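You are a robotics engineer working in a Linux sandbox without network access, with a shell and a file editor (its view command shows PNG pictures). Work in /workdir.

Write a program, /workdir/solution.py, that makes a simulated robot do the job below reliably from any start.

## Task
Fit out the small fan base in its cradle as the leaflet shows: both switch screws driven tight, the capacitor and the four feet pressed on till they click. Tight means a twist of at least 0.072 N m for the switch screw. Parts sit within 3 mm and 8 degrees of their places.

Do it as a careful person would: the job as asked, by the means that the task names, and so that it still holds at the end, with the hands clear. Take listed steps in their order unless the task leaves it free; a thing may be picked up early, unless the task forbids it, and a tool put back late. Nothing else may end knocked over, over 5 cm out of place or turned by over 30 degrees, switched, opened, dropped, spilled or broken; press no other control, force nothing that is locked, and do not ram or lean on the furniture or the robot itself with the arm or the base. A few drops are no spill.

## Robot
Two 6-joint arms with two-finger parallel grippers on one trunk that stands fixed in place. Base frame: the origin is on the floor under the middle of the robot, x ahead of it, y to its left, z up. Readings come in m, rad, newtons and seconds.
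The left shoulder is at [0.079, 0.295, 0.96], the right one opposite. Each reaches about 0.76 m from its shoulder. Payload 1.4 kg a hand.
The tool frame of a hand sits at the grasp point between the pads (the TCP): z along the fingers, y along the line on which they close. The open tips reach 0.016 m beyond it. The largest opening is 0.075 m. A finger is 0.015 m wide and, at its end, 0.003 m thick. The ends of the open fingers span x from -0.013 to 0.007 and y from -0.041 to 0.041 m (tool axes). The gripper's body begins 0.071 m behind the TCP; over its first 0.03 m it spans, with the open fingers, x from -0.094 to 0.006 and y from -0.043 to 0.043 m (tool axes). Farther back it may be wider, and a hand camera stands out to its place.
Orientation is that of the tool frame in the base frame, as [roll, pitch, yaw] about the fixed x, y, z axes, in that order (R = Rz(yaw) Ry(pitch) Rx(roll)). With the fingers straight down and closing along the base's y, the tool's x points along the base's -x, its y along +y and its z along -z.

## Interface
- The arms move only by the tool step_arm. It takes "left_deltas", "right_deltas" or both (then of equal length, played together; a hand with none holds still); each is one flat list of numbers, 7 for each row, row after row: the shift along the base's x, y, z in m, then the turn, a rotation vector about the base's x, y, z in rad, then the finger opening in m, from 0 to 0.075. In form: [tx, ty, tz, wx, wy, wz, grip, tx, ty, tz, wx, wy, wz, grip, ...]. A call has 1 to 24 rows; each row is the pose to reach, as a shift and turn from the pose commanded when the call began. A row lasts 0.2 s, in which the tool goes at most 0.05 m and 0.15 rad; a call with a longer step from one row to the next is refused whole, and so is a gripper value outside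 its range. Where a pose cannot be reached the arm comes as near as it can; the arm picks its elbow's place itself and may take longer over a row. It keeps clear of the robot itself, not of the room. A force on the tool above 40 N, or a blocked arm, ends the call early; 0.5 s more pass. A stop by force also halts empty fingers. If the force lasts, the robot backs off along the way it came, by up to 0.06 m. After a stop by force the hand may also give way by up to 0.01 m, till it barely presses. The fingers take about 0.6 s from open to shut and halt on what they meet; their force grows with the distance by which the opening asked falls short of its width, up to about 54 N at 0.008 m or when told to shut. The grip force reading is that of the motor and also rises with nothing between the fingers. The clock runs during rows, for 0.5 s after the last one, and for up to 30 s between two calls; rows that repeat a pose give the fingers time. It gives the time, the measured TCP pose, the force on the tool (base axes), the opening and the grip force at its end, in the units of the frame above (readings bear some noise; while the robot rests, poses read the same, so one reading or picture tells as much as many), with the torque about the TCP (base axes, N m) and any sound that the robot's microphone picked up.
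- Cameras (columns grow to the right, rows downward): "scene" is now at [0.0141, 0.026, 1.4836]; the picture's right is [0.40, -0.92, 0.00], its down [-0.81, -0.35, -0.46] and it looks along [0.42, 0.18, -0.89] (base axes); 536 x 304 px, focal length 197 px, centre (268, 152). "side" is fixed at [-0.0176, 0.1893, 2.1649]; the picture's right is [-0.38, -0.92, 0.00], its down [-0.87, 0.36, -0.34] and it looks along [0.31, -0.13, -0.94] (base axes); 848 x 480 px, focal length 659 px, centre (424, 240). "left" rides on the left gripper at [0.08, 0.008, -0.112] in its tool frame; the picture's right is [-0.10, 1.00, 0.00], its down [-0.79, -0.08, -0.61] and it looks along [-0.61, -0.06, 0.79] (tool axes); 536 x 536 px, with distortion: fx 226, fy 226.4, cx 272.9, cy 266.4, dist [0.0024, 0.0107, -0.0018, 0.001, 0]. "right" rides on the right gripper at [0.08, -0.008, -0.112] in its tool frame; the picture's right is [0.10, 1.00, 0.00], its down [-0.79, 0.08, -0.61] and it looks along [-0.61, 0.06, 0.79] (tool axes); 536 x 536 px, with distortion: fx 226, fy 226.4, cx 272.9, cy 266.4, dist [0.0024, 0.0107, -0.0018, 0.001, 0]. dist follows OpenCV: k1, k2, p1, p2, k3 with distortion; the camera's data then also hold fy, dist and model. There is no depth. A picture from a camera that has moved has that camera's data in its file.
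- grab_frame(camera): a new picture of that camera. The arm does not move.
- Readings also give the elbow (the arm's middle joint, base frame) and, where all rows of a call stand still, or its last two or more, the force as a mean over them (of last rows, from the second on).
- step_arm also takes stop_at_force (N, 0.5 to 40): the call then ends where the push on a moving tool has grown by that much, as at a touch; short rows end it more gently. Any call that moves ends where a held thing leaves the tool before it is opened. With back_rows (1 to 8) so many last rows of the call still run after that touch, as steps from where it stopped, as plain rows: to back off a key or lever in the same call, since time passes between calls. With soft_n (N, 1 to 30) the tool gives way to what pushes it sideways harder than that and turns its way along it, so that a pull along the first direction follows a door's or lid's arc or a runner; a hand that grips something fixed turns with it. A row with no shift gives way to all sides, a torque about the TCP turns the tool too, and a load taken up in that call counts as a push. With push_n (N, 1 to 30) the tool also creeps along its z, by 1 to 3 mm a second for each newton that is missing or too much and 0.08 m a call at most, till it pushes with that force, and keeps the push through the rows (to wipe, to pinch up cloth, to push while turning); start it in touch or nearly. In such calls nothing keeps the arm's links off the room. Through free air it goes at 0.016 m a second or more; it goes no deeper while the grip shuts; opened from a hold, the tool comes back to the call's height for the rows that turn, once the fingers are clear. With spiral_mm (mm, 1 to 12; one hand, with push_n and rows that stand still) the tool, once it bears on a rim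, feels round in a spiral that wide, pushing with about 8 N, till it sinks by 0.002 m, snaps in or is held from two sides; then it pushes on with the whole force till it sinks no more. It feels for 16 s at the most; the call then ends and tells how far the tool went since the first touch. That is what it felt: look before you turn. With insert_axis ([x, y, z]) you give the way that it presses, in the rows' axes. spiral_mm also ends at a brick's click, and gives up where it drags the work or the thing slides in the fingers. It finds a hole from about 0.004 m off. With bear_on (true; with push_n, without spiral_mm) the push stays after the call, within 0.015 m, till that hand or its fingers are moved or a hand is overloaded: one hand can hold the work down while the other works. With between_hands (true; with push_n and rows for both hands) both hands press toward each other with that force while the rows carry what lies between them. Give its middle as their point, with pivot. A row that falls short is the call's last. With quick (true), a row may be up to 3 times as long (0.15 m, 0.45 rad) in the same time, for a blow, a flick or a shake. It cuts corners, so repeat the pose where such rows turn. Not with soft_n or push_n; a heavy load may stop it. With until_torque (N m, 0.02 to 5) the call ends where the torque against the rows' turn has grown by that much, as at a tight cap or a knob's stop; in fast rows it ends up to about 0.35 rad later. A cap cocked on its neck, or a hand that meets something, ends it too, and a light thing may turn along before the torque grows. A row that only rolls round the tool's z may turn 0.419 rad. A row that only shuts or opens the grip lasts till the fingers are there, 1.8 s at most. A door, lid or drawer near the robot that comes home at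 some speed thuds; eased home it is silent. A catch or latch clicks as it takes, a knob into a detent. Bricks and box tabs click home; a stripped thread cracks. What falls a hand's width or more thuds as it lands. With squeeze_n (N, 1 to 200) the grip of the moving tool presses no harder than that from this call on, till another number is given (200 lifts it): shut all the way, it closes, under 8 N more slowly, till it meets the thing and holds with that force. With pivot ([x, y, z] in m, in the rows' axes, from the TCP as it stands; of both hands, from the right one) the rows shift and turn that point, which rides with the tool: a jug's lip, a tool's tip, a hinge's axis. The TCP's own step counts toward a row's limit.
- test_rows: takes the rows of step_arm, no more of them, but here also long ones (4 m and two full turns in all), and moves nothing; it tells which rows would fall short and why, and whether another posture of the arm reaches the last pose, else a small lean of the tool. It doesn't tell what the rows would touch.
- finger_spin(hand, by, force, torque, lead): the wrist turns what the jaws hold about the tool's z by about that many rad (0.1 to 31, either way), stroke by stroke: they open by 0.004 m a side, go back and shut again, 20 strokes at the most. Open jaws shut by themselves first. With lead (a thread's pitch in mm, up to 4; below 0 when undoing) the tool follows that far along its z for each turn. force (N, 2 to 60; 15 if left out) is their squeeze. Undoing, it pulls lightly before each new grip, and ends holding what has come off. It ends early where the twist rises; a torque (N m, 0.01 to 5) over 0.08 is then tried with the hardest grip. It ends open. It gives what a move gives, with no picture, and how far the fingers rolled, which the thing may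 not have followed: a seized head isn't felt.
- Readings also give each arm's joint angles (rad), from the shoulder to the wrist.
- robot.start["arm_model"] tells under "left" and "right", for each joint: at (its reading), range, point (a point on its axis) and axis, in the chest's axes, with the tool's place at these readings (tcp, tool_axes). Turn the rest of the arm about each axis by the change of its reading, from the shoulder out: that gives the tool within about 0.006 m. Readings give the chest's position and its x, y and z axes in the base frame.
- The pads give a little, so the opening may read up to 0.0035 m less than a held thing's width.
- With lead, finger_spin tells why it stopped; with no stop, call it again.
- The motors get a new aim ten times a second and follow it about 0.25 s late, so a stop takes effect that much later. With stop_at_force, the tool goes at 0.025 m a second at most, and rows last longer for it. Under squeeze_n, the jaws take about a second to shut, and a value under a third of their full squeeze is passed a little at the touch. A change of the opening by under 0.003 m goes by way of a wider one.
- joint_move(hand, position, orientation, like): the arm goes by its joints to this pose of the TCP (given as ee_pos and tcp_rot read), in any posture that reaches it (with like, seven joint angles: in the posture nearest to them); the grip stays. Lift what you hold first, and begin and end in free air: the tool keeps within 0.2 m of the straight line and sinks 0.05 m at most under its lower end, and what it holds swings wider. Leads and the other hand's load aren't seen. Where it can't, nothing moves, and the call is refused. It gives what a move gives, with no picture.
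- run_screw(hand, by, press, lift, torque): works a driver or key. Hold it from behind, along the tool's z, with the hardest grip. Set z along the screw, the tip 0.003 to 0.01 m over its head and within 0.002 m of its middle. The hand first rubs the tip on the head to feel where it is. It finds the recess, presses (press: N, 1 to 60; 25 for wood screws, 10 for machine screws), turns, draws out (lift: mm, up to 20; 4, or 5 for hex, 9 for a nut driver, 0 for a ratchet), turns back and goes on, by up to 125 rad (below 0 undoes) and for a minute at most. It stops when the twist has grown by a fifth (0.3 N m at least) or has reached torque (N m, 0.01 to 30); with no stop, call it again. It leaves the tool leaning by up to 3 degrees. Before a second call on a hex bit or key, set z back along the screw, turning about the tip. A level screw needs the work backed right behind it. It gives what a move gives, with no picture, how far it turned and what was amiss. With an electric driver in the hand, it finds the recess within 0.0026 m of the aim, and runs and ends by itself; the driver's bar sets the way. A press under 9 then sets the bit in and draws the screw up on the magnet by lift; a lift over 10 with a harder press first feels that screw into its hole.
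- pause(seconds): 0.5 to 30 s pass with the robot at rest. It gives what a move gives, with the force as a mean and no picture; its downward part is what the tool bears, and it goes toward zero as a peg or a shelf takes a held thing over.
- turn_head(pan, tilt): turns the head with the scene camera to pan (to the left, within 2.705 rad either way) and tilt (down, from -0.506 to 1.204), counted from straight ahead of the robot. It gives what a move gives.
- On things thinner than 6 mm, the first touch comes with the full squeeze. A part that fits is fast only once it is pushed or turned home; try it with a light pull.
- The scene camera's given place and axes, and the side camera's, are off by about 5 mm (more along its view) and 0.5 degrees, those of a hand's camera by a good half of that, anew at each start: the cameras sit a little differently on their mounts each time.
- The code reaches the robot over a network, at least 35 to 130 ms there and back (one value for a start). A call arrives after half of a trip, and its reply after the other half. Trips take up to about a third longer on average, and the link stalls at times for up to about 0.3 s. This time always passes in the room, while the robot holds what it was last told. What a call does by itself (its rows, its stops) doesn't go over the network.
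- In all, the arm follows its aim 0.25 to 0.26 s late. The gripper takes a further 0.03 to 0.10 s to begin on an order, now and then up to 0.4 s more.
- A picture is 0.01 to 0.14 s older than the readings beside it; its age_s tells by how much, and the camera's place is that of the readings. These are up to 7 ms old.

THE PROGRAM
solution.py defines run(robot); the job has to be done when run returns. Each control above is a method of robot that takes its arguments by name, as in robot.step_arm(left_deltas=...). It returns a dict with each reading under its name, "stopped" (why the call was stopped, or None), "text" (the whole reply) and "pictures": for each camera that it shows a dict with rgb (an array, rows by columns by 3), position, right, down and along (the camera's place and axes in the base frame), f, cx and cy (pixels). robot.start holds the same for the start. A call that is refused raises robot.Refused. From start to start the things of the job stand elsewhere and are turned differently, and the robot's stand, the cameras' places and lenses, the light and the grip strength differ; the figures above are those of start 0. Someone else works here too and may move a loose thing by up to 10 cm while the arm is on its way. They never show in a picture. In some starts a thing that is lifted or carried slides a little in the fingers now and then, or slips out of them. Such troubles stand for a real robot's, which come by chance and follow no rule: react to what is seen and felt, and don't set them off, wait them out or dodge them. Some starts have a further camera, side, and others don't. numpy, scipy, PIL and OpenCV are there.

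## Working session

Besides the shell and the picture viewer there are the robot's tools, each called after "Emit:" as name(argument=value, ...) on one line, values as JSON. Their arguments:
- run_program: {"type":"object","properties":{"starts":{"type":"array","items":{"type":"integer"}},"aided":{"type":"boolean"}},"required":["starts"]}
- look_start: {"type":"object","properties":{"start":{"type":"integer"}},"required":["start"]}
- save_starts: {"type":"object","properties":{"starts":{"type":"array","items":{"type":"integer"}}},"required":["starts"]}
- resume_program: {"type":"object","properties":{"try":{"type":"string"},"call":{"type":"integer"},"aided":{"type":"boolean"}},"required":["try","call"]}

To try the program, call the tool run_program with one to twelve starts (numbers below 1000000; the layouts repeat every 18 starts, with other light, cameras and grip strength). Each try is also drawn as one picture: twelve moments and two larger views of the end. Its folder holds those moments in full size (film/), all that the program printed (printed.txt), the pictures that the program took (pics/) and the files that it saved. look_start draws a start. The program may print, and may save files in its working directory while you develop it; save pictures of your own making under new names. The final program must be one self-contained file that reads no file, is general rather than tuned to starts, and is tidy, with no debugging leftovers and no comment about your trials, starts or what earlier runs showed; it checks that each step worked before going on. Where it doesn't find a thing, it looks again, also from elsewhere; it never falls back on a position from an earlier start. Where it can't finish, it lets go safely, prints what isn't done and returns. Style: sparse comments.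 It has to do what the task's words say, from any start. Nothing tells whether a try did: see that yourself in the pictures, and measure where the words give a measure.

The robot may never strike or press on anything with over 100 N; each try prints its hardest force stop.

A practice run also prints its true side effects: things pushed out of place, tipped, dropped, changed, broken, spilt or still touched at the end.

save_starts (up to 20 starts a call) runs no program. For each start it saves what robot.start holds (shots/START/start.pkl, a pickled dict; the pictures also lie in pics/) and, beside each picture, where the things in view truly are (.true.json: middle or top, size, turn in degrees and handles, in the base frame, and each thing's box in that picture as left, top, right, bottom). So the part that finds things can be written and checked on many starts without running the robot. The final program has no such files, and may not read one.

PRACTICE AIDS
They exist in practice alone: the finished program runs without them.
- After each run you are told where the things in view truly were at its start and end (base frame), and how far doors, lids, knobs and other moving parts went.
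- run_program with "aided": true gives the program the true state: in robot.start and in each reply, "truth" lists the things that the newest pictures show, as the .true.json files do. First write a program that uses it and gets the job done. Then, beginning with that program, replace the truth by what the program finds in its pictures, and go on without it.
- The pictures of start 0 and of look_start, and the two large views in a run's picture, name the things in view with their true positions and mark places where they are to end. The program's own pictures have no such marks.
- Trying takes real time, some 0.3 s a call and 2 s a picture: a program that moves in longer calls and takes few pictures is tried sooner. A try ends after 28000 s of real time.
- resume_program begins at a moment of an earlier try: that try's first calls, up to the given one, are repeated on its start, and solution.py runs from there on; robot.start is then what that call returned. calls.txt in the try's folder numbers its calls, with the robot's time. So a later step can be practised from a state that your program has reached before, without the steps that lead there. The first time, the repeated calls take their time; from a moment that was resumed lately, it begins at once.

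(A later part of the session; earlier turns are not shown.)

```bash
cd /workdir && cat tmp/ed.py && cat build.sh && wc -l src/*.py && cat src/screw.py
```

```text
def sub(f,a,b,n=1):
    f='/workdir/src/'+f+'.py' if '/' not in f else f
    s=open(f).read();assert s.count(a)>=1,(f,a);open(f,'w').write(s.replace(a,b) if n==0 else s.replace(a,b,n))
def redef(f,start,end,new):
    """replace from the text start up to (not including) the text end"""
    f='/workdir/src/'+f+'.py';s=open(f).read();i=s.index(start);j=s.index(end,i+1) if end else len(s);open(f,'w').write(s[:i]+new+s[j:])
#!/bin/bash
cd /workdir; cat src/{kin,shape,see,parts,hand,kinds,arm,world}.py src/{find,plan,handle,rake,screw,job}.py "$@" > solution.py; python -c "import ast;ast.parse(open('solution.py').read())"
   285 src/arm.py
    31 src/devarm.py
   131 src/devlog.py
   535 src/find.py
    55 src/hand.py
   611 src/handle.py
    75 src/job.py
   139 src/kin.py
    88 src/kinds.py
   124 src/parts.py
   214 src/plan.py
   205 src/rake.py
   488 src/screw.py
   160 src/see.py
   107 src/shape.py
   270 src/world.py
  3518 total


# ---------------------------------------------------------------- driving the screws

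def driver_grip(lean, height):
    return pose(rot(-EY * math.radians(lean)) @ DOWN, (0, 0, height * MM))


def sweep(bench, arm, G, at, lifts, but=None):
    """The longest run of turns, clockwise, through which the hand can hold the upright driver with its tip at the point."""
    yaws = math.atan2(*(at - arm.root)[1::-1]) + np.radians(np.arange(180, -181, -5))
    ok = np.ones(len(yaws), bool)
    for lift in lifts:
        tools = np.array([flat(*(at + EZ * lift), yaw) @ G for yaw in yaws])
        ok &= arm.reach(tools)[1] > 0.03
        if ok.any():
            ok[ok] = bench.room(arm, tools[ok], hand_balls(23, arm.side), but=but, alone=True) > 0.005
    names = ndimage.label(ok)[0]
    return yaws[names == np.bincount(names[ok]).argmax()] if ok.any() else yaws[:0]


def handle_end(view, T):
    """How far along its axis the driver is from T, by the lower end of its yellow handle; None if that does not show."""
    eye = apply(inv(T), view.T[:3, 3])
    front, s = unit(eye * (1, 1, 0)), np.arange(-25, 25, 0.25) * MM
    pts = [front * 0.0063 + np.cross(EZ, front) * u + np.outer(0.060 + s, EZ) for u in (-0.0015, 0, 0.0015)]
    c = view.colours(view.project(apply(T, np.vstack(pts)))).reshape(3, -1, 3).mean(0)
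    yellow = (c[:, :2].min(1) - c[:, 2]) / (c.max(1) + 20)
    k = np.argmin(np.cumsum(yellow - 0.42))
    if not 16 < k < len(s) - 16 or yellow[k:k + 16].mean() < 0.45:
        return None
    return s[k - 8 + np.argmax(ndimage.gaussian_filter1d(c[:, :2].min(1) - c[:, 2], 2, order=1)[k - 8:k + 9])]


def pushed_over(view, T):
    """The closing pads may tip the driver farther along them, but its tip stays in its hole: the turn that the picture shows."""
    slide, eye = handle_end(view, T), apply(inv(T), view.T[:3, 3])
    if slide is None:
        return np.eye(4)
    lean = np.clip(-slide * math.hypot(*eye[:2]) / (eye[2] - 0.06 - slide) / 0.07, -0.15, 0.15)
    say('  pushed over', slide * 1e3, lean * 1e3)
    return pose(rot(np.cross(EZ, unit(eye * (1, 1, 0))) * lean), EZ * 0.005) @ pose(None, -EZ * 0.005)


class Stand:
    """A hole that the driver can stand in: in its block, or in a post of the base while it changes hands."""

    def __init__(self, top, depth, play, lean, block=None):
        self.own, self.depth, self.play, self.lean, self.block, self.lost = np.array(top), depth, play, lean, block, False

    def top(self, bench):
        return apply(self.block.T if self.block else bench.base, self.own)

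    def yaws(self, bench, arm, G, driver):
        return sweep(bench, arm, G, self.top(bench), (-self.depth, 0.012), driver)

    def look(self, bench, arm):
        view = bench.look(arm)
        if self.block:
            unhide(view, self.block.T)
            first = self.block.T
            starts = [shifted(first, np.r_[d, 0] * 0.004) for d in ((0, 0), *COMPASS[::4])]
            fit = best_fit(view, TOOL_BLOCK, starts, lying(self.block.kind, first, 0.003, 0.03), first, (5, 4, 3, 2, 1.5, 1.5))
            say('  block', 'share %.2f n %d base %.2f' % (fit.share, fit.count, view.share), (fit.T - first)[:3, 3] * 1e3, pic=(view, TOOL_BLOCK, fit.T))
            self.lost = fit.count > 40 and fit.share < 0.35
            if fit.share > 0.45:
                self.block.T = fit.T
            view.hiders.append((TOOL_BLOCK, self.block.T, 0))
        return view


def middle(yaws):
    return yaws[len(yaws) // 2]


class Driving:
    """Turns the screws by swinging the hand round the upright driver, a quarter turn at a time.
    low: how much too low the tip is reckoned in this grip. down: how far each screw has gone.
    bias: how far ahead the hand is aimed in a stroke, so that the driver does not creep round in the pads."""
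    GRIPS = [(lean, height) for lean in (20, 30, 40, 48, 56, 63, 70) for height in (82, 100)]
    ASIDES = [(0, 0), (0, 0), (2.5, 0), (-2.5, 0), (0, 2), (0, -2), (5, 0), (-5, 0), (2.5, 2), (-2.5, -2), (2.5, -2), (-2.5, 2)]
    STROKE, PIECES, HEAD, RECESS, TRAVEL = math.radians(112), 5, 0.016, 0.0028, 0.0047

    def __init__(self, bench):
        self.bench, self.low, self.down, self.bias, self.misses = bench, 0.0, dict.fromkeys(SEATS, 0.0), -0.001, []
        self.driver, block = (next(t for t in bench.things if t.name == name) for name in ('driver', 'tool block'))
        if self.driver.T is None:
            recover(bench, self.driver, None)
        if block.T is None:
            recover(bench, block, self.driver.at)
        self.block, self.posts = Stand((0, 0, 0.046), 0.04, 0.001, 0.03, block), [Stand(np.r_[at, POST] * MM, 0.014, 0.0007, 0.18) for at in POSTS[2:]]
        self.stand, self.home, self.near = self.block, yaw_of(self.driver.T), self.driver.at

    @property
    def arm(self):
        return next((arm for arm in self.bench.arms if arm.load is self.driver), None)

    def facing(self):
        """The held driver's pose in the tool frame, turned about its axis so that x points away from the hand."""
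        x = self.driver.held[2, :3]
        return self.driver.held @ flat(0, 0, 0, math.atan2(x[1], x[0]))

    def tip(self):
        return (self.arm.tool() @ self.driver.held)[:3, 3]

    def tool(self, tip, yaw):
        return flat(*tip, yaw) @ inv(self.facing())

    def see(self, stand=None):
        view = stand.look(self.bench, self.arm) if stand else self.bench.look(self.arm)
        slide = handle_end(view, view.load)
        if slide is not None:
            self.driver.held = self.driver.held @ pose(None, EZ * slide)
        if slide is None or abs(slide) > 0.001: say('  slide', slide)
        self.view = view
        return view

    def swing(self, point):
        """Turn the driver about its handle, as it does in the pads, so that its tip lies on the upright line through the point."""
        d = apply(inv(self.arm.tool() @ self.driver.held), np.r_[point[:2], self.tip()[2]]) / 0.11
        self.driver.held = self.driver.held @ pose(None, EZ * 0.11) @ pose(rot((d[1], -d[0], 0))) @ pose(None, -EZ * 0.11)

    def sight(self, view, stand, wide):
        """Find how the driver leans in its stand."""
        driver, top = self.driver, stand.top(self.bench)
        unhide(view, driver.T)
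        hinge = pose(None, EZ * (top[2] - driver.T[2, 3]))
        prior = (flat(*top, yaw_of(driver.T)) if stand.block else pose(driver.T[:3, :3], top)) @ inv(hinge)
        A = adjoint(inv(hinge))
        stiff = A.T @ np.diag(1 / np.square([stand.play, stand.play, 0.001] + [stand.lean / 2 if wide else 0.015] * 2 + [1e-3])) @ A
        leans = [(0, 0)] + ([d * stand.lean * k / 3 for k in (1, 2, 3) for d in COMPASS[::4 - k]] if wide else list(COMPASS[::4] * 0.03))
        fit = best_fit(view, DRIVER, [prior @ hinge @ pose(rot((*d, 0))) @ inv(hinge) for d in leans], stiff, prior, (6, 4, 3, 2, 1.5, 1.5))
        say('  sight', 'share %.2f n %d' % (fit.share, fit.count), 'lean', fit.T[:2, 2] * 1e3, 'tip z %.1f' % (fit.T[2, 3] * 1e3), tru('screwdriver'), pic=(view, DRIVER, fit.T))
        if fit.share < 0.5 and not wide:
            return self.sight(view, stand, True)
        if fit.share > 0.48:
            driver.T = fit.T
        return fit.share > 0.48

    def find(self):
        """Look for the driver and its block anew."""
        bench, driver, block = self.bench, self.driver, self.block.block
        near, driver.T, block.T, last = self.near, None, None, block.T
        found = {s.name: s for s in search(bench, {'driver': 1, 'tool block': 1}, [], near)}
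        block.T = found['tool block'].T if 'tool block' in found else last
        if 'driver' not in found:
            raise Missing('the driver is not to be found')
        driver.T, driver.rest = found['driver'].T, found['driver'].rest
        self.stand = None if driver.rest else min([self.block] + self.posts, key=lambda s: math.dist(s.top(bench), driver.at))

    def pick_up(self):
        """Take the driver from where it has fallen, so that it can be stood up again."""
        bench, driver, moves = self.bench, self.driver, []
        for arm, G, own in self.grips():
            cost, tools = grip_costs(bench, arm, driver, driver.T, 0.009, (G[None], np.array([0.0234])))
            if np.isfinite(cost[0]) and any(len(stand.yaws(bench, arm, G, driver)) for stand in self.posts):
                moves.append(Move(cost[0] + own, arm, G, 0.0234, tools[0]))
        if not moves:
            raise Trouble('the driver is out of reach')
        move = min(moves, key=lambda move: move.cost)
        bench.park(move.arm.partner)
        if not take(bench, move, driver):
            raise Mishap('the driver is not gripped')
        self.low = 0.0

    def take(self, arm, G, yaw):
        bench, driver, stand = self.bench, self.driver, self.stand
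        bench.park(arm.partner)

        def at(back):
            """The closing pads set it upright between them; along them the hand goes by how it leans."""
            top, turn = stand.top(bench), flat(0, 0, 0, yaw)
            lean = pose(rot(EY * math.asin(driver.T[:3, 2] @ turn[:3, 0])))
            return pose(None, top) @ turn @ lean @ pose(None, EZ * (driver.T[2, 3] - top[2])) @ G @ pose(None, -EZ * back)

        def watched(back):
            self.sight(stand.look(bench, arm), stand, False)
            return at(back)

        arm.grip = OPEN
        for spin in (None, 1.0, -1.0):
            show = stand.top(bench) + np.outer(np.arange(0.01, 0.1, 0.01), EZ)
            if bench.face(arm, show[4], 0.22, spin=spin, slant=0.8) and self.sight(stand.look(bench, arm), stand, True):
                break
        else:
            raise Mishap('the driver is not in its stand')
        bench.go(arm, arm.solve(at(0.05))[0])
        arm.follow([arm.solve(watched(0.025))[0], arm.solve(at(0))[0]], pace=0.4)
        off = arm.settle(lambda: watched(0), leeway(flat(0, 0, 0, yaw)[:3, :3], (2, 1.3, 2), (20, 25, 50)), tries=6)
        arm.fingers(0)
        say('take driver', arm.name, 'off %.1f gap %.1f' % (off, arm.gap * 1e3), tru('screwdriver'))
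        if not 0.017 < arm.gap < 0.026:
            arm.fingers(OPEN)
            back_off(bench, arm, driver, 0.06)
            raise Mishap('the driver is not gripped')
        view = stand.look(bench, arm)
        depth, start = stand.top(bench)[2] - driver.T[2, 3], arm.tool()
        slip = untwist(inv(at(0)) @ start)
        driver.held = inv(G @ twist(slip * (1, 0, 1, 0, 1, 0))) @ flat(0, 0, 0, yaw_of(driver.T) - yaw)
        if abs(depth - stand.depth) < 0.005:
            driver.held, depth = driver.held @ pose(None, EZ * (depth - stand.depth)), stand.depth
        if stand is not self.block:
            driver.held = driver.held @ pushed_over(view, start @ driver.held)
        driver.T, driver.width, arm.load, self.stand, self.low = None, 0.0234, driver, None, 0.0
        axis = (start @ driver.held)[:3, 2]
        arm.follow([arm.solve(shifted(start, axis * s))[0] for s in np.linspace(0, depth + 0.015, 6)[1:]], pace=0.3)
        view = self.see()
        for _ in range(3):
            short = (stand.top(bench) - self.tip())[2] + 0.005
            if short > 0:
                arm.follow([bench.raised(arm, arm.q, short + 0.01)], pace=0.3)
                view = self.see()
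        unhide(view, view.load)
        T = view.tool @ self.facing()
        fit = fit_edges(DRIVER, T, [view], [3e-4, 0.002, 3e-4, 0.02, 0.002, 0.001], (5, 4, 3, 2, 1.5, 1.5))
        say('  in hand', 'share %.2f' % fit.share, untwist(inv(T) @ fit.T) * 1e3, 'grip', untwist(G @ self.facing()) * 1e3, tru('screwdriver'), pic=(view, DRIVER, fit.T))
        if fit.share > 0.4:
            driver.held = inv(view.tool) @ fit.T @ inv(self.facing()) @ driver.held

    def hover(self, point, yaw, stand=None):
        arm, tool = self.arm, self.tool(point, yaw)
        self.bench.go(arm, self.bench.raised(arm, arm.solve(tool)[0], 0.03))
        self.see(stand)
        arm.follow([arm.solve(self.tool(point + EZ * 0.008, yaw))[0]], pace=0.3)

    def point(self, where, yaw, fine, stand=None):
        def watched():
            self.see(stand)
            return self.tool(where(), yaw)

        n = len(self.arm.dbg)
        off = aim(self.arm, watched, self.driver.held[:3, 3], 0.005, fine, 30, 70, 6)
        say(' point %.1f n %d q2 %.2f' % (off, len(self.arm.dbg) - n, self.arm.q[2]), (self.tip() - where()) * 1e3)
        return off

    def put(self, stand, yaw):
        bench, arm, driver = self.bench, self.arm, self.driver
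        self.hover(stand.top(bench), yaw, stand)

        def depth():
            self.see(stand)
            say('  depth', (self.tip() - stand.top(bench)) * 1e3, tru('screwdriver'))
            return (stand.top(bench) - self.tip())[2]

        for aside in ((0, 0), (3, 0), (-3, 0), (0, 2.5), (0, -2.5), (5.5, 0), (-5.5, 0), (8, 0), (-8, 0)):
            aside = apply(flat(0, 0, 0, yaw), (*aside, 0)) * MM
            for _ in range(3):
                if self.point(lambda: stand.top(bench) + aside, yaw, 1.0, stand) < 2:
                    break
                arm.follow([arm.solve(self.tool(stand.top(bench) + EZ * z, yaw))[0] for z in (0.02, 0.008)], pace=0.3)
            arm.dip((self.tip() - stand.top(bench))[2] + 0.007)
            arm.shake([arm.q, arm.solve(self.tool(stand.top(bench) + aside - EZ * 0.009, yaw))[0]], [0.9] * 4, -EZ * 2, driver.held[:3, 3])
            if 0.005 < depth() < 0.04 and not stand.lost:
                break
            arm.follow([arm.solve(self.tool(stand.top(bench) + EZ * 0.008, yaw))[0]], pace=0.3)
        else:
            raise Trouble('the driver does not go into its stand')
        self.swing(stand.top(bench))
        deep = (stand.top(bench) - self.tip())[2]
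        while deep < 0.04:
            path = [arm.solve(self.tool(stand.top(bench) - EZ * (deep + s), yaw))[0] for s in (0.006, 0.012)]
            arm.shake([arm.q] + path, [0.8] * 4, -EZ * 1.5, driver.held[:3, 3])
            before, deep = deep, depth()
            if deep < before + 0.003:
                break
        arm.shake([arm.q], [0.6] * 2)
        T, tool = arm.tool() @ driver.held, arm.tool()
        driver.T, driver.held, arm.load, self.stand = flat(*(stand.top(bench) - EZ * stand.depth), yaw_of(T)), None, None, stand
        arm.fingers(OPEN)
        arm.follow([arm.solve(tool @ pose(None, -EZ * s))[0] for s in (0.02, 0.04, 0.06)], pace=0.4)
        say('stood', 'deep %.1f' % (deep * 1e3), 'yaw off home %.0f' % math.degrees(wrap(yaw_of(T) - self.home)), tru('screwdriver'))

    def turns(self, arm, G, seat):
        return sweep(self.bench, arm, G, apply(self.bench.base @ seat.T, EZ * self.HEAD), (-0.007, 0.007), self.driver)

    def ready(self, arm, G, seat, creep=0.0):
        """How much more than a stroke the hand can swing at the screw, also after the driver has crept in the pads."""
        leans = [G @ pose(rot(EY * a)) for a in {0, creep}]
        return min(np.ptp(yaws) if len(yaws) else 0 for yaws in (self.turns(arm, H, seat) for H in leans)) - self.STROKE

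    def grips(self):
        return [(arm, driver_grip(lean, height), abs(lean - 45) / 30 + abs(height - 100) / 30) for arm in self.bench.arms for lean, height in self.GRIPS]

    def fetch(self, seats):
        """Get the driver into a hand that can turn the first of the screws, by way of a post if need be."""
        bench, driver = self.bench, self.driver
        for arm in bench.arms:
            arm.fix = np.eye(4)
        if self.arm is None and self.stand is None:
            self.pick_up()
        options = []
        for arm, G, cost in self.grips():
            spare = [self.ready(arm, G, seat, -0.1) for seat in seats]
            if spare[0] > 0:
                options.append((cost + sum(3 * (s <= 0) - min(max(s, 0), 0.5) for s in spare), arm, G))
        if self.stand is self.block:
            direct = [(cost, arm, G, self.block.yaws(bench, arm, G, driver)) for cost, arm, G in options]
            direct = [option for option in direct if len(option[3]) > 2]
            if direct:
                _, arm, G, yaws = min(direct, key=lambda o: o[0])
                say('direct', arm.name, np.degrees(math.acos(-G[2, 2])), G[2, 3], np.degrees(yaws[[0, -1]]))
                return self.take(arm, G, middle(yaws))
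            first = [(cost - 0.05 * min(12, len(yaws), max(len(p.yaws(bench, arm, G, driver)) for p in self.posts)) * 5, arm, G, yaws)
                     for arm, G, cost in self.grips() for yaws in [self.block.yaws(bench, arm, G, driver)] if len(yaws)]
            if not first:
                raise Trouble('the driver is out of reach')
            _, arm, G, yaws = min(first, key=lambda o: o[0])
            say('first', arm.name, np.degrees(math.acos(-G[2, 2])), G[2, 3], np.degrees(yaws[[0, -1]]))
            self.take(arm, G, middle(yaws))
        ways = []
        for post in self.posts if self.arm else [self.stand]:
            puts = post.yaws(bench, self.arm, inv(self.facing()), driver) if self.arm else np.zeros(9)
            for cost, arm, G in sorted(options, key=lambda o: o[0])[:6] if len(puts) else []:
                yaws = post.yaws(bench, arm, G, driver)
                if len(yaws):
                    ways.append((cost + 5 / len(puts) + 5 / len(yaws), post, middle(puts), arm, G, middle(yaws)))
        if not ways:
            raise Trouble('no hand can turn the screw')
        _, post, put, arm, G, yaw = min(ways, key=lambda w: w[0])
        say('relay', post.own * 1e3, arm.name, np.degrees(math.acos(-G[2, 2])), G[2, 3])
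        if self.arm:
            self.put(post, put)
        self.take(arm, G, yaw)

    def get_hold(self):
        if self.stand is None:
            return self.pick_up()
        options = [(cost + 5 / len(yaws), arm, G, middle(yaws)) for arm, G, cost in self.grips()
                   for yaws in [self.stand.yaws(self.bench, arm, G, self.driver)] if len(yaws)]
        if not options:
            raise Trouble('the driver is out of reach')
        self.take(*min(options, key=lambda o: o[0])[1:])

    def put_back(self):
        """Stand the driver in its block, turned as it was found."""
        bench, driver = self.bench, self.driver

        def edge(yaws):
            return 1 / np.minimum(np.arange(len(yaws)) + 1, len(yaws) - np.arange(len(yaws))) ** 2

        if self.arm is None:
            self.get_hold()
        block = self.block.block
        if bench.face(self.arm, block.at, 0.24, show=block.skin) and self.block.look(bench, self.arm) and self.block.lost:
            recover(bench, block, block.at)
        for last in (False, True):
            arm, G = self.arm, inv(self.facing())
            arm.fix = np.eye(4)
            ahead = yaw_of(G @ driver.held) - self.home
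            yaws = self.block.yaws(bench, arm, G, driver)
            cost = (wrap(yaws + ahead) / 0.15) ** 2 + edge(yaws)
            if len(yaws) and (last or cost.min() < 3):
                return self.put(self.block, yaws[cost.argmin()])
            ways = []
            for other, H, own in self.grips():
                c = self.block.yaws(bench, other, H, driver)
                for post in self.posts if len(c) else []:
                    a, b = post.yaws(bench, arm, G, driver), post.yaws(bench, other, H, driver)
                    if len(a) and len(b):
                        (A, B, C), (ea, eb, ec) = np.ix_(a, b, c), np.ix_(edge(a), edge(b), edge(c))
                        cost = (wrap(A + ahead - B + C) / 0.15) ** 2 + 3 * (ea + eb + ec)
                        i, j, _ = np.unravel_index(cost.argmin(), cost.shape)
                        ways.append((cost.min() + own, post, a[i], other, H, b[j]))
            if last or not ways:
                break
            _, post, put, other, H, yaw = min(ways, key=lambda w: w[0])
            say('relay back', post.own * 1e3, other.name, np.degrees(math.acos(-H[2, 2])), H[2, 3])
            self.put(post, put)
            self.take(other, H, yaw)
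        raise Trouble('the driver cannot be put back')

    def twist(self):
        return self.arm.reply[self.arm.name + '_ft_torque'][2]

    def draw_out(self, top, wound):
        """A bit that is still wound up in a tight screw would lift the base with it, so it is turned back first."""
        arm = self.arm
        for _ in range(4):
            for _ in range(4):
                if abs(wound) > 0.05:
                    arm.shake([arm.q, arm.solve(self.tool(self.tip(), yaw_of(arm.tool() @ self.facing()) + 0.35 * wound))[0]], [0.8] * 4)
                    say(' unwound %.2f to %.2f' % (wound, self.twist()))
                    wound = self.twist()
            low, tool, deep = arm.q, arm.tool(), top - self.tip()[2]
            path = [arm.solve(shifted(tool, EZ * z))[0] for z in (0.002, deep + 0.008)]
            if not wound:
                arm.follow(path, pace=0.5)
                return
            arm.shake([low] + path, [0.9] * 6)
            self.see()
            say(' drawn', (self.tip()[2] - top) * 1e3, (arm.tool() - tool)[:3, 3] * 1e3, arm.fix[:3, 3] * 1e3, self.twist(), tru('fan base'))
            if self.tip()[2] > top:
                return
            arm.shake([arm.q, low], [0.9] * 4)
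            self.see()
            wound = math.copysign(max(0.08, abs(self.twist())), self.twist())

    def tighten(self, seat, seats):
        """The tip's height tells whether it is in the recess and whether the screw goes down; the twist tells when it is tight."""
        bench, driver = self.bench, self.driver
        head = apply(bench.base @ seat.T, EZ * self.HEAD)
        top, misses, tights, levels, twists, end = head - EZ * (self.low + self.down[seat]), 0, 0, [], [], None
        for stroke in range(70):
            bench.mind_time()
            if self.arm is None or misses == len(self.ASIDES) and end is not None or self.ready(self.arm, inv(self.facing()), seat) < -0.1:
                self.fetch(seats)
                top, levels, twists, end = head - EZ * np.clip(self.down[seat], 0, self.TRAVEL), [], [], None
            arm = self.arm
            yaws = self.turns(arm, inv(self.facing()), seat)
            span = min(self.STROKE, np.ptp(yaws))
            if end is None:
                end = middle(yaws) - span / 2
                self.hover(top, end + span)
            end = np.clip(end, yaws[-1], yaws[0] - span)
            now = end + wrap(yaw_of(arm.tool() @ self.facing()) - end - span / 2) + span / 2
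            arm.follow([arm.solve(self.tool(top + EZ * 0.008, yaw))[0] for yaw in np.linspace(now, end + span, 8)[1:]])
            aside = np.array(self.ASIDES[misses % len(self.ASIDES)]) * MM

            def place(yaw, z):
                return apply(flat(head[0], head[1], z, yaw), (*aside, 0))

            if self.point(lambda: place(end + span, top[2]), end + span, 0.9) > 3:
                top = top + EZ * np.clip(self.tip()[2] - top[2] - 0.007, 0, 0.002)
                continue
            arm.dip(self.tip()[2] - top[2] + 0.006)
            self.see()
            level, felt, tight = self.tip()[2], [], False
            say(' dip', stroke, (self.tip() - top) * 1e3, 'aside', aside * 1e3)
            for piece in range(self.PIECES * (level > top[2] - 0.0072)):
                path = end + span * (1 - (piece + np.array([0.5, 1])) / self.PIECES)
                arm.follow([arm.solve(self.tool(place(yaw, level), yaw))[0] for yaw in path], force=-EZ * (5 if stroke < 15 else 7), at=driver.held[:3, 3])
                felt.append(self.twist())
                wound = felt[-1] - (np.median(twists, 0)[piece] if len(twists) > 2 else 0.15)
                tight = wound > 0.17
                if tight:
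                    break
            self.see()
            sunk = top[2] - self.tip()[2]
            say(' end', stroke, (arm.tool() @ self.facing())[:3, :3].T @ (self.tip() - head) * 1e3, 'sunk %.1f' % (sunk * 1e3), 'felt', felt, 'lean %.0f' % math.degrees(math.acos(-driver.held[2, 2])),
                [(c[0][2], c[1]) for c in tru('screw', head)], pic=(self.view, SCREW, shifted(bench.base @ seat.T, top - head)) if stroke % 6 == 0 else None)
            engaged = felt and (0.0015 if levels else -0.002) < sunk < 0.0075 and np.linalg.norm((self.tip() - head)[:2]) < 0.008
            if engaged:
                levels.append(self.tip()[2])
                twists += [felt] * (not tight)
                top = np.r_[head[:2], np.clip(top[2] - (sunk - self.RECESS) * 0.6, head[2] - 0.012, head[2] + 0.003)]
                self.down[seat] = (head - top)[2] - self.low
            stalled = len(levels) > 7 and np.mean(levels[-8:-5]) - np.mean(levels[-3:]) < 0.0003
            if engaged and not (stalled and aside.any()):
                self.swing(head)
            misses = misses + 1 if stalled or not engaged else 0
            tights = tights + 1 if tight and engaged else 0
            self.draw_out(top[2], wound if felt and wound > 0.08 else 0)
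            if tights > (1 if self.down[seat] > 0.003 else 2):
                say('TIGHT', stroke, 'down %.1f' % ((head - top)[2] * 1e3))
                seat.fast, self.low = True, np.clip((head - top)[2] - self.TRAVEL, -0.002, 0.005)
                return
            if misses > 1.7 * len(self.ASIDES):
                break
        raise Trouble('a switch screw is not tight')

    def persist(self, step, *args):
        """Do the step; if the driver gets lost on the way, find it and begin again."""
        for left in (3, 2, 1, 0):
            try:
                return step(*args)
            except (Mishap, Dropped) as trouble:
                say('MISHAP', trouble)
                if self.arm:
                    arm = self.arm
                    self.near, self.stand, self.driver.held, arm.load = arm.tool()[:3, 3], None, None, None
                    back_off(self.bench, arm)
                elif self.driver.T is not None:
                    self.near = self.driver.at
                if not left:
                    raise
                if left < 3 or self.stand is None:
                    self.find()

    def run(self, seats):
        seats = [seat for seat in seats if not seat.fast]
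        if self.arm is None and self.stand is None:
            self.find()
        try:
            for k, seat in enumerate(seats):
                self.persist(self.tighten, seat, seats[k:])
        finally:
            if self.stand is not self.block and (self.arm or self.driver.T is not None):
                self.persist(self.put_back)
```

```bash
cd /workdir && cat src/handle.py | head -330
```

```text
# ---------------------------------------------------------------- taking, carrying and fitting

def nearest_turn(kind, T, like):
    """Of the poses that look the same as T the one nearest to another."""
    if kind.round:
        x = T[:3, :3].T @ like[:3, 0]
        return T @ flat(0, 0, 0, math.atan2(x[1], x[0]))
    return max((T @ turn for turn in kind.turns), key=lambda S: np.trace(S[:3, :3].T @ like[:3, :3]))


def best_fit(view, shape, starts, stiff, prior, reaches=(4, 3, 2, 1.5, 1.5)):
    return max((fit_edges(shape, T, [view], stiff, reaches, prior) for T in starts), key=lambda fit: fit.score)


def unhide(view, T):
    view.hiders = [h for h in view.hiders if h[1] is not T]


def shows(view, shape, T):
    """The share of the shape's edges that the picture could show."""
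    return len(view.visible(shape, T)) / max(1, len(shape.seen(apply(inv(T), view.T[:3, 3]))))


def presence(view, thing, T):
    """The share of the thing's outline in the picture that is filled with its colour."""
    mask = paint(view, np.zeros(view.odd.shape, np.uint8), thing.shape, T)
    y, x = np.nonzero(cv2.erode(mask, np.ones((3, 3))))
    y, x = y[::1 + len(y) // 300], x[::1 + len(y) // 300]
    ok = ~view.hidden(view.on_level(np.c_[x, y], apply(T, thing.kind.middle)[2])) if len(x) else np.zeros(0, bool)
    return np.mean((view.odd[y, x] & np.isin(view.colour[y, x], FAMILY[thing.kind.colour]))[ok]) if ok.sum() > 8 else 0.0


def refit(view, thing, prior, spread=()):
    """Fits of a lying thing from starts spread across the line of sight. Without the base in view, the camera's height is in doubt."""
    ray, doubt = unit(thing.at - view.T[:3, 3]), np.array([0.003, 0.003, 0.001 if view.share > 0.6 else 0.002])
    if thing.name == 'screw':
        glint, middle = Glint(view, thing.at, 0.009), pose(None, thing.at)
        turns = (0, -0.15, 0.15, -0.3, 0.3) if len(spread) and thing.rest == 1 else (0,)
        return [glint.match(middle @ flat(0, 0, 0, turn) @ inv(middle) @ thing.T, doubt) for turn in turns]
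    side = unit(np.cross(ray, EZ))
    up = np.cross(side, ray)
    starts = [shifted(thing.T, u * side + v * doubt ** 2 * up / (doubt ** 2 @ up ** 2)) for u, v in ((0, 0), *spread)]
    return [fit_edges(thing.shape, T, [view], lying(thing.kind, prior, 0.003, 0.1, doubt[2]), (4, 3, 2, 1.5, 1.5), prior) for T in starts]


def adopt(view, thing, T):
    """A thing on the bench stays at its height, so the rest is the hand's error."""
    sink = pose(None, EZ * (thing.at - apply(T, thing.kind.middle))[2] * (thing.name != 'plate'))
    thing.T, view.arm.fix = sink @ T, sink @ view.arm.fix


def confirm(bench, view, thing):
    """Correct the thing's pose by a close picture. False: it is not there. None: its place does not show."""
    unhide(view, thing.T)
    if shows(view, thing.shape, thing.T) < (0.25 if thing.name == 'plate' else 0.5):
        return None
    fits = refit(view, thing, thing.T, [*COMPASS[::4] * 0.0025, *COMPASS[1::2] * 0.004])
    if thing.name == 'screw':
        fit = max(fits, key=lambda fit: fit.score)
        ahead = lead(screw_ways([view], apply(fit.T, thing.kind.middle)), fit.T)
        there = fit.share > 0.5 and ahead > -12
        say('confirm screw', 'share %.2f lead %.1f base %.2f' % (fit.share, ahead, view.share), (fit.T - thing.T)[:3, 3] * 1e3, pic=(view, thing.shape, fit.T))
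    else:
        sort_colours(bench, view)
        fit, filled = max(((fit, presence(view, thing, fit.T)) for fit in fits), key=lambda f: f[0].score / max(f[0].count, 20) + f[1])
        say('confirm', thing.name, 'share %.2f presence %.2f base %.2f' % (fit.share, filled, view.share), (fit.T - thing.T)[:3, 3] * 1e3, pic=(view, thing.shape, fit.T))
        there = fit.share > 0.6 and filled > 0.2 or fit.share > 0.35 and filled > 0.55
        if there and fit.share < 0.8 and len(thing.kind.rests) > 1:
            T, at, thing.T = thing.T, thing.at, None
            there = not any(s.rest != thing.rest and math.dist(s.at, at) < 0.02 and s.score > 0.3 and s.share > fit.share + 0.15
                            for s in study(bench, view, [thing.name]))
            thing.T = T
    if there:
        adopt(view, thing, fit.T)
    return bool(there)


def leeway(R, shift, turn):
    """Weights for Arm.settle: what the tool may be off by along and about these axes (mm, mrad)."""
    return block_diag(R.T, R.T) / (np.r_[np.ones(3) * shift, np.ones(3) * turn] * 1e-3)[:, None]


def upright_axes(tool):
    """Axes with z up and y along the line on which the fingers close."""
    return flat(0, 0, 0, math.atan2(-tool[0, 1], tool[1, 1]))[:3, :3]


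def finger_room(bench, arm, tools, gap, but):
    return bench.room(arm, tools, hand_balls(round(gap / MM), arm.side), but=but, alone=True)


def way_out(bench, arm, tool, balls, but=None):
    """The direction, in the plane of the pads, in which the hand best backs off from the pose."""
    def merit(d):
        tools = np.array([shifted(tool, d * s) for s in (0.006, 0.012, 0.02, 0.03, 0.045, 0.06)])
        room = np.minimum(0.012, bench.room(arm, tools, balls, but=but, alone=True))
        return room.mean() + room.min() + 0.003 * d[2] - 0.001 * d @ tool[:3, 2] - 0.02 * np.mean(arm.reach(tools)[1] < 0)

    ways = [tool[:3, :3] @ (math.sin(a), 0, -math.cos(a)) for a in np.radians(np.arange(-90, 91, 10))]
    return max([d for d in ways if d[2] > 0.6] or [EZ], key=merit)


def back_off(bench, arm, but=None, least=0.03):
    """Leave a tight place, until there is room to travel."""
    tool = arm.tool()
    back = way_out(bench, arm, tool, arm.balls(), but)
    path = []
    for s in (0.005, 0.013, 0.02, 0.03, 0.045, 0.06, 0.08):
        q, room = arm.solve(shifted(tool, back * s))
        path.append(q if room > 0 else bench.raised(arm, arm.q, s))
        if s >= least and bench.room(arm, arm.tool(path[-1]), alone=True)[0] > 0.015:
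            break
    arm.follow(path, pace=0.5)


def take(bench, move, thing):
    """True if the hand has the thing; if not, the thing's place is known anew."""
    arm, first = move.arm, thing.T
    grip = inv(thing.T) @ move.take
    slack = next((s for s in (0.024, 0.02, 0.016, 0.012) if finger_room(bench, arm, move.take, move.width + s, thing)[0] > 0.004), move.slack)
    gap = min(move.width + slack, OPEN)
    back = way_out(bench, arm, move.take, hand_balls(round(gap / MM), arm.side), thing)
    above = max(0.006, (apply(thing.T, thing.shape.hull)[:, 2].max() + 0.004 - apply(move.take, (0, 0, 0.016))[2]) / back[2])

    def at(distance):
        return shifted(thing.T @ grip, back * distance)

    def room(*distances):
        return finger_room(bench, arm, [at(s) for s in distances], gap, thing).min()

    def watched(distance):
        view = bench.look(arm)
        unhide(view, thing.T)
        fit, seen = refit(view, thing, first)[0], shows(view, thing.shape, thing.T)
        if fit.share < 0.4 and seen > 0.5 and thing.name != 'screw':
            other = max(refit(view, thing, first, [*COMPASS[::2] * 0.003, *COMPASS[::4] * 0.006]), key=lambda fit: fit.score)
            fit = other if other.share > 0.7 else fit
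        if fit.share > 0.5 and fit.count > 12 and seen > 0.25:
            adopt(view, thing, fit.T)
        watched.dbg = (view, thing.shape, thing.T), fit.share, view.share
        return at(distance)

    stops = [0, above, above + 0.018]
    while room(stops[-1]) < 0.012 and len(stops) < 7 and arm.reach(at(stops[-1] + 0.015))[1] > 0:
        stops.append(stops[-1] + 0.015)
    thing.misses.append((arm.name, grip[:3, :3]))
    if not bench.travel(arm, arm.solve(at(stops[-1]))[0], gap):
        return False
    view = bench.look(arm)
    there = confirm(bench, view, thing)
    if there is None:
        view = bench.look_at(arm, thing.at, 0.15 + thing.shape.ball[3], show=thing.skin)
        there = view is not None and confirm(bench, view, thing)
        if there is not False:
            if not bench.travel(arm, arm.solve(at(stops[-1]))[0]):
                return False
            bench.look(arm)
    if there is False:
        recover(bench, thing, thing.at, [view] if view else [])
        return False
    if arm.reach(at(0))[1] < 0 or room(0) < move.room - 0.002:
        say('grip no longer fits')
        thing.misses.pop()
        return False
    axes, n = upright_axes(move.take), len(arm.dbg)
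    for near, far in reversed(list(zip(stops, stops[1:]))):
        tight = min(room(near, (near + far) / 2) + 0.002, 1 if near else slack / 2) / MM
        if tight < 7 and arm.reach(at(far))[1] > 0:
            arm.settle(lambda: watched(far), leeway(axes, (max(1.2, tight / 2.5), max(1.0, tight / 3.5), 4), 30), tries=6)
        arm.follow([arm.solve(at(s))[0] for s in ((near + far) / 2, near + 0.001)], pace=0.3)
    off = arm.settle(lambda: watched(0), leeway(axes, np.array([1.3, 1.0, 1]) * thing.kind.ease, (35, 70, 40)), tries=10)
    slip = untwist(inv(at(0)) @ arm.tool())
    if off < 3 + move.rough:
        arm.fingers(0)
    say('take', thing.name, arm.name, 'q2 %.2f slack %.0f room %.0f off %.1f n %d' % (arm.q[2], slack * 1e3, tight, off, len(arm.dbg) - n), slip * 1e3,
        'gap %.1f of %.1f' % (arm.gap * 1e3, move.width * 1e3), 'share %.2f base %.2f' % watched.dbg[1:], pic=watched.dbg[0])
    if not (0.003 if move.rough else move.width - 0.005) < arm.gap < move.width + 0.002:
        arm.fingers(gap)
        arm.follow([arm.solve(at(s))[0] for s in stops[1:]], pace=0.4)
        return False
    thing.held, thing.T, thing.width, arm.load = inv(move.G @ twist(slip * (1, 0, 1, 0, 1, 0))), None, min(move.width, arm.gap + 0.003), thing
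    thing.misses.pop()
    back_off(bench, arm)
    thing.gripped = arm.q, thing.held
    if move.rough:
        gauge_pinched(bench.look(arm))
    elif not gauge(bench.look(arm)) and not thing.doubted:
        move.put, move.rough, thing.doubted = None, True, True
    return True


def in_hand(thing, shifts, turns):
    """How firmly the pads fix the held thing's pose, for fit_edges: the ways it may shift and how far it may turn, in the tool's axes."""
    loose = block_diag(np.eye(3) * 0.0003 ** 2 + sum(np.outer(s, s) for s in shifts), np.diag(np.square(turns)))
    A = adjoint(pose(None, (0, 0, -0.01)) @ thing.held)
    stiff = A.T @ np.linalg.inv(loose) @ A
    stiff[5, 5] += 1e6 * thing.kind.round
    return stiff


def gauge(view):
    """See how the hand holds what it has taken. Along the line of sight, the grip itself tells more than the picture."""
    thing, P = view.arm.load, view.load
    unhide(view, P)
    across = unit(np.cross(EY, thing.held[:3, 3] - view.arm.lens[:3, 3]))
    shifts, doubt = ((0,), 0.0005) if thing.name == 'screw' else ((0, -2, 2, -4, 4), 0.0015)
    starts = [view.tool @ shifted(thing.held, across * s * MM) for s in shifts]
    stiff = in_hand(thing, (across * doubt, EY * 0.0005), (0.02, 0.008 + 0.3 * thing.shape.ball[3] * (not thing.kind.round), 0.02 + 0.2 * thing.kind.round))
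    fit = best_fit(view, thing.shape, starts, stiff, P, (2, 1.5, 1.5) if thing.name == 'screw' else (4, 3, 2, 1.5, 1.5))
    say('gauge', 'share %.2f n %d base %.2f' % (fit.share, fit.count, view.share), untwist(inv(view.tool) @ fit.T @ inv(thing.held)) * 1e3, pic=(view, thing.shape, fit.T))
    if fit.share < 0.55:
        pivot, stiff = pose(None, apply(thing.held, thing.kind.middle)), in_hand(thing, (EX * 0.002, EZ * 0.002), (0.02, 0.15, 0.05))
        starts = [view.tool @ pivot @ pose(rot(EY * a)) @ inv(pivot) @ thing.held for a in (-0.9, -0.6, -0.3, 0.3, 0.6, 0.9)]
        other = best_fit(view, thing.shape, starts, stiff, None, (5, 4, 3, 2, 1.5, 1.5))
        say(' regauge', 'share %.2f n %d' % (other.share, other.count), untwist(inv(view.tool) @ other.T @ inv(thing.held)) * 1e3)
        fit = other if other.share > max(0.65, fit.share + 0.25) else fit
    if fit.share > 0.45:
        thing.held = inv(view.tool) @ fit.T
    return fit.share > 0.45


def gauge_pinched(view):
    """A nipped thing has either stayed as it lay or turned to lie flat between the pads."""
    thing, pivot = view.arm.load, pose(None, (0, 0, 0.012))
    unhide(view, view.load)
    y = thing.held[1, :3]
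    axis = thing.held[:3, :3] @ unit(y * ((1, 1, 0) if thing.kind.round and abs(y[2]) < 0.7 else abs(y) == abs(y).max()))
    turn = unit(np.cross(axis, EY)) * math.acos(min(1, axis[1]))
    starts = [pivot @ pose(rot(turn * s)) @ inv(pivot) @ thing.held for s in (1, 0.5, 0)]
    stiff = in_hand(thing, np.eye(3) * 0.0015, (0.08, 0.08, 0.08))
    fit = max((fit_edges(thing.shape, view.tool @ T, [view], stiff, (5, 4, 3, 2, 1.5, 1.5)) for T in starts), key=lambda fit: fit.score)
    say('gauge pinched', 'share %.2f n %d' % (fit.share, fit.count), 'turn', turn * 1e3, untwist(inv(view.tool) @ fit.T @ inv(thing.held)) * 1e3, pic=(view, thing.shape, fit.T))
    thing.held = inv(view.tool) @ fit.T if fit.share > 0.45 else starts[0]


def watch_load(view):
    """Follow the load if it has clearly slid or swung in the pads."""
    thing, P = view.arm.load, view.load
    unhide(view, P)
    still = fit_edges(thing.shape, P, [view], [1e-4] * 3 + [2e-3] * 3, (1.5, 1.5))
    if still.count > 40 and still.share < 0.7:
        down, pivot = -unit(view.tool[2, :3] * (1, 0, 1)), pose(None, (0, 0, 0.01))
        starts = [shifted(thing.held, down * s * MM) for s in (0, -3, 3, -6, 6)]
        starts += [pivot @ pose(rot(EY * a * min(0.15, 0.004 / thing.shape.ball[3]))) @ inv(pivot) @ thing.held for a in (-1, 1, -2, 2)]
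        stiff = in_hand(thing, (down * 0.0025, EX * 0.0008, EZ * 0.0008), (0.02, 0.08, 0.02))
        fit = best_fit(view, thing.shape, [view.tool @ T for T in starts], stiff, P)
        if fit.share > max(0.75, still.share + 0.3):
            say('SLID', 'share %.2f was %.2f n %d' % (fit.share, still.share, fit.count), untwist(inv(view.tool) @ fit.T @ inv(thing.held)) * 1e3, pic=(view, thing.shape, fit.T))
            thing.held = inv(view.tool) @ fit.T
    return view


def release(bench, arm):
    thing = arm.load
    arm.shake([arm.q], [0.6] * 2)
    thing.T, thing.held, arm.load = arm.tool() @ thing.held, None, None
    slack = next((s for s in (0.016, 0.012, 0.008) if finger_room(bench, arm, arm.tool(), thing.width + s, thing)[0] > 0.0015), 0.005)
    arm.fingers(thing.width + slack)
    back_off(bench, arm, thing)


def set_down(bench, arm, goal, rest):
    thing = arm.load

    def tool(height=0.0):
        return shifted(goal, EZ * height) @ inv(thing.held)

    if not bench.travel(arm, arm.solve(tool(0.025))[0]):
        return False
    arm.follow([arm.solve(tool(0.006))[0]], pace=0.3)
    watch_load(bench.look(arm))
    arm.settle(lambda: tool(0.004), leeway(np.eye(3), (4, 4, 2), (20, 20, 60)), tries=6)
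    for _ in range(3):
        before = arm.tool()[2, 3]
        arm.dip(0.005)
        bears = before - arm.tool()[2, 3] < 0.002
        if bears and before < tool(0.005)[2, 3]:
            break
    off = (arm.tool() - tool())[:3, 3]
    if np.linalg.norm(off[:2]) > 0.015 or off[2] > (0.02 if bears else 0.008):
        say('not set down', off * 1e3)
        back_off(bench, arm)
        return False
    release(bench, arm)
    thing.T, thing.rest = shifted(goal, off * (1, 1, 0)), rest
    say('set down', off * 1e3, thing.at, tru(thing.name.split()[-1], thing.at))
    return True


def aim(arm, goal, tip, hover, shift, lean, spin, tries):
    """Hold the tool so that lowering it by the shoulder brings it to the goal; tip is the point that counts."""
    lever = arm.tool()[:3, :3] @ tip
    moved = np.block([[np.eye(3), np.cross(lever, np.eye(3))], [np.zeros((3, 3)), np.eye(3)]])
    arc = moved @ arm.chain.jacobian(arm.q)[:, 1]
    along = np.eye(6) - np.outer(arc / arc[2] * (1, 1, 0, 1, 1, 1), np.eye(6)[2])
    return arm.settle(goal, leeway(np.eye(3), (shift, shift, 2), (lean, lean, spin)) @ along @ moved, np.eye(6)[2] * hover / 0.002, tries)


def press(arm, tip, forces):
    """Push down harder and harder; True at a click."""
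    before = arm.clicks
    for force in forces:
        arm.dip(0.001, force, tip)
        say(' push', force, arm.clicks - before)
        if arm.clicks > before:
            return True
    return False


class Fitting:
    """Brings the thing that an arm holds into its seat, which it may be let go above by drop. It is lowered on an arc,
    which passes over the seat's middle at the level. ASIDES: where to try in turn, along and across the line of sight."""
    ASIDES = [(0, 0), (1.1, 0), (-1.1, 0), (0.5, 0.9), (2.3, -0.4), (0, 0), (-0.5, -0.9), (1.5, 0.4), (-2.3, 0.4), (3.3, 0), (1, -1.4), (-1, 1.4), (-3.3, 0)]

    def __init__(self, bench, arm, seat, goal, drop):
        self.bench, self.arm, self.thing, self.seat, self.goal, self.drop = bench, arm, arm.load, seat, goal, drop
        self.aside, self.touches, self.level = np.zeros(3), 0, seat.depth - 0.0015 * (seat.name == 'screw')

    def tool(self, height):
        return shifted(self.goal, EZ * height + self.aside) @ inv(self.thing.held)

    def at(self, height):
        return self.arm.solve(self.tool(height))[0]

    @property
    def error(self):
        return (self.arm.tool() @ self.thing.held - self.goal)[:3, 3]
```

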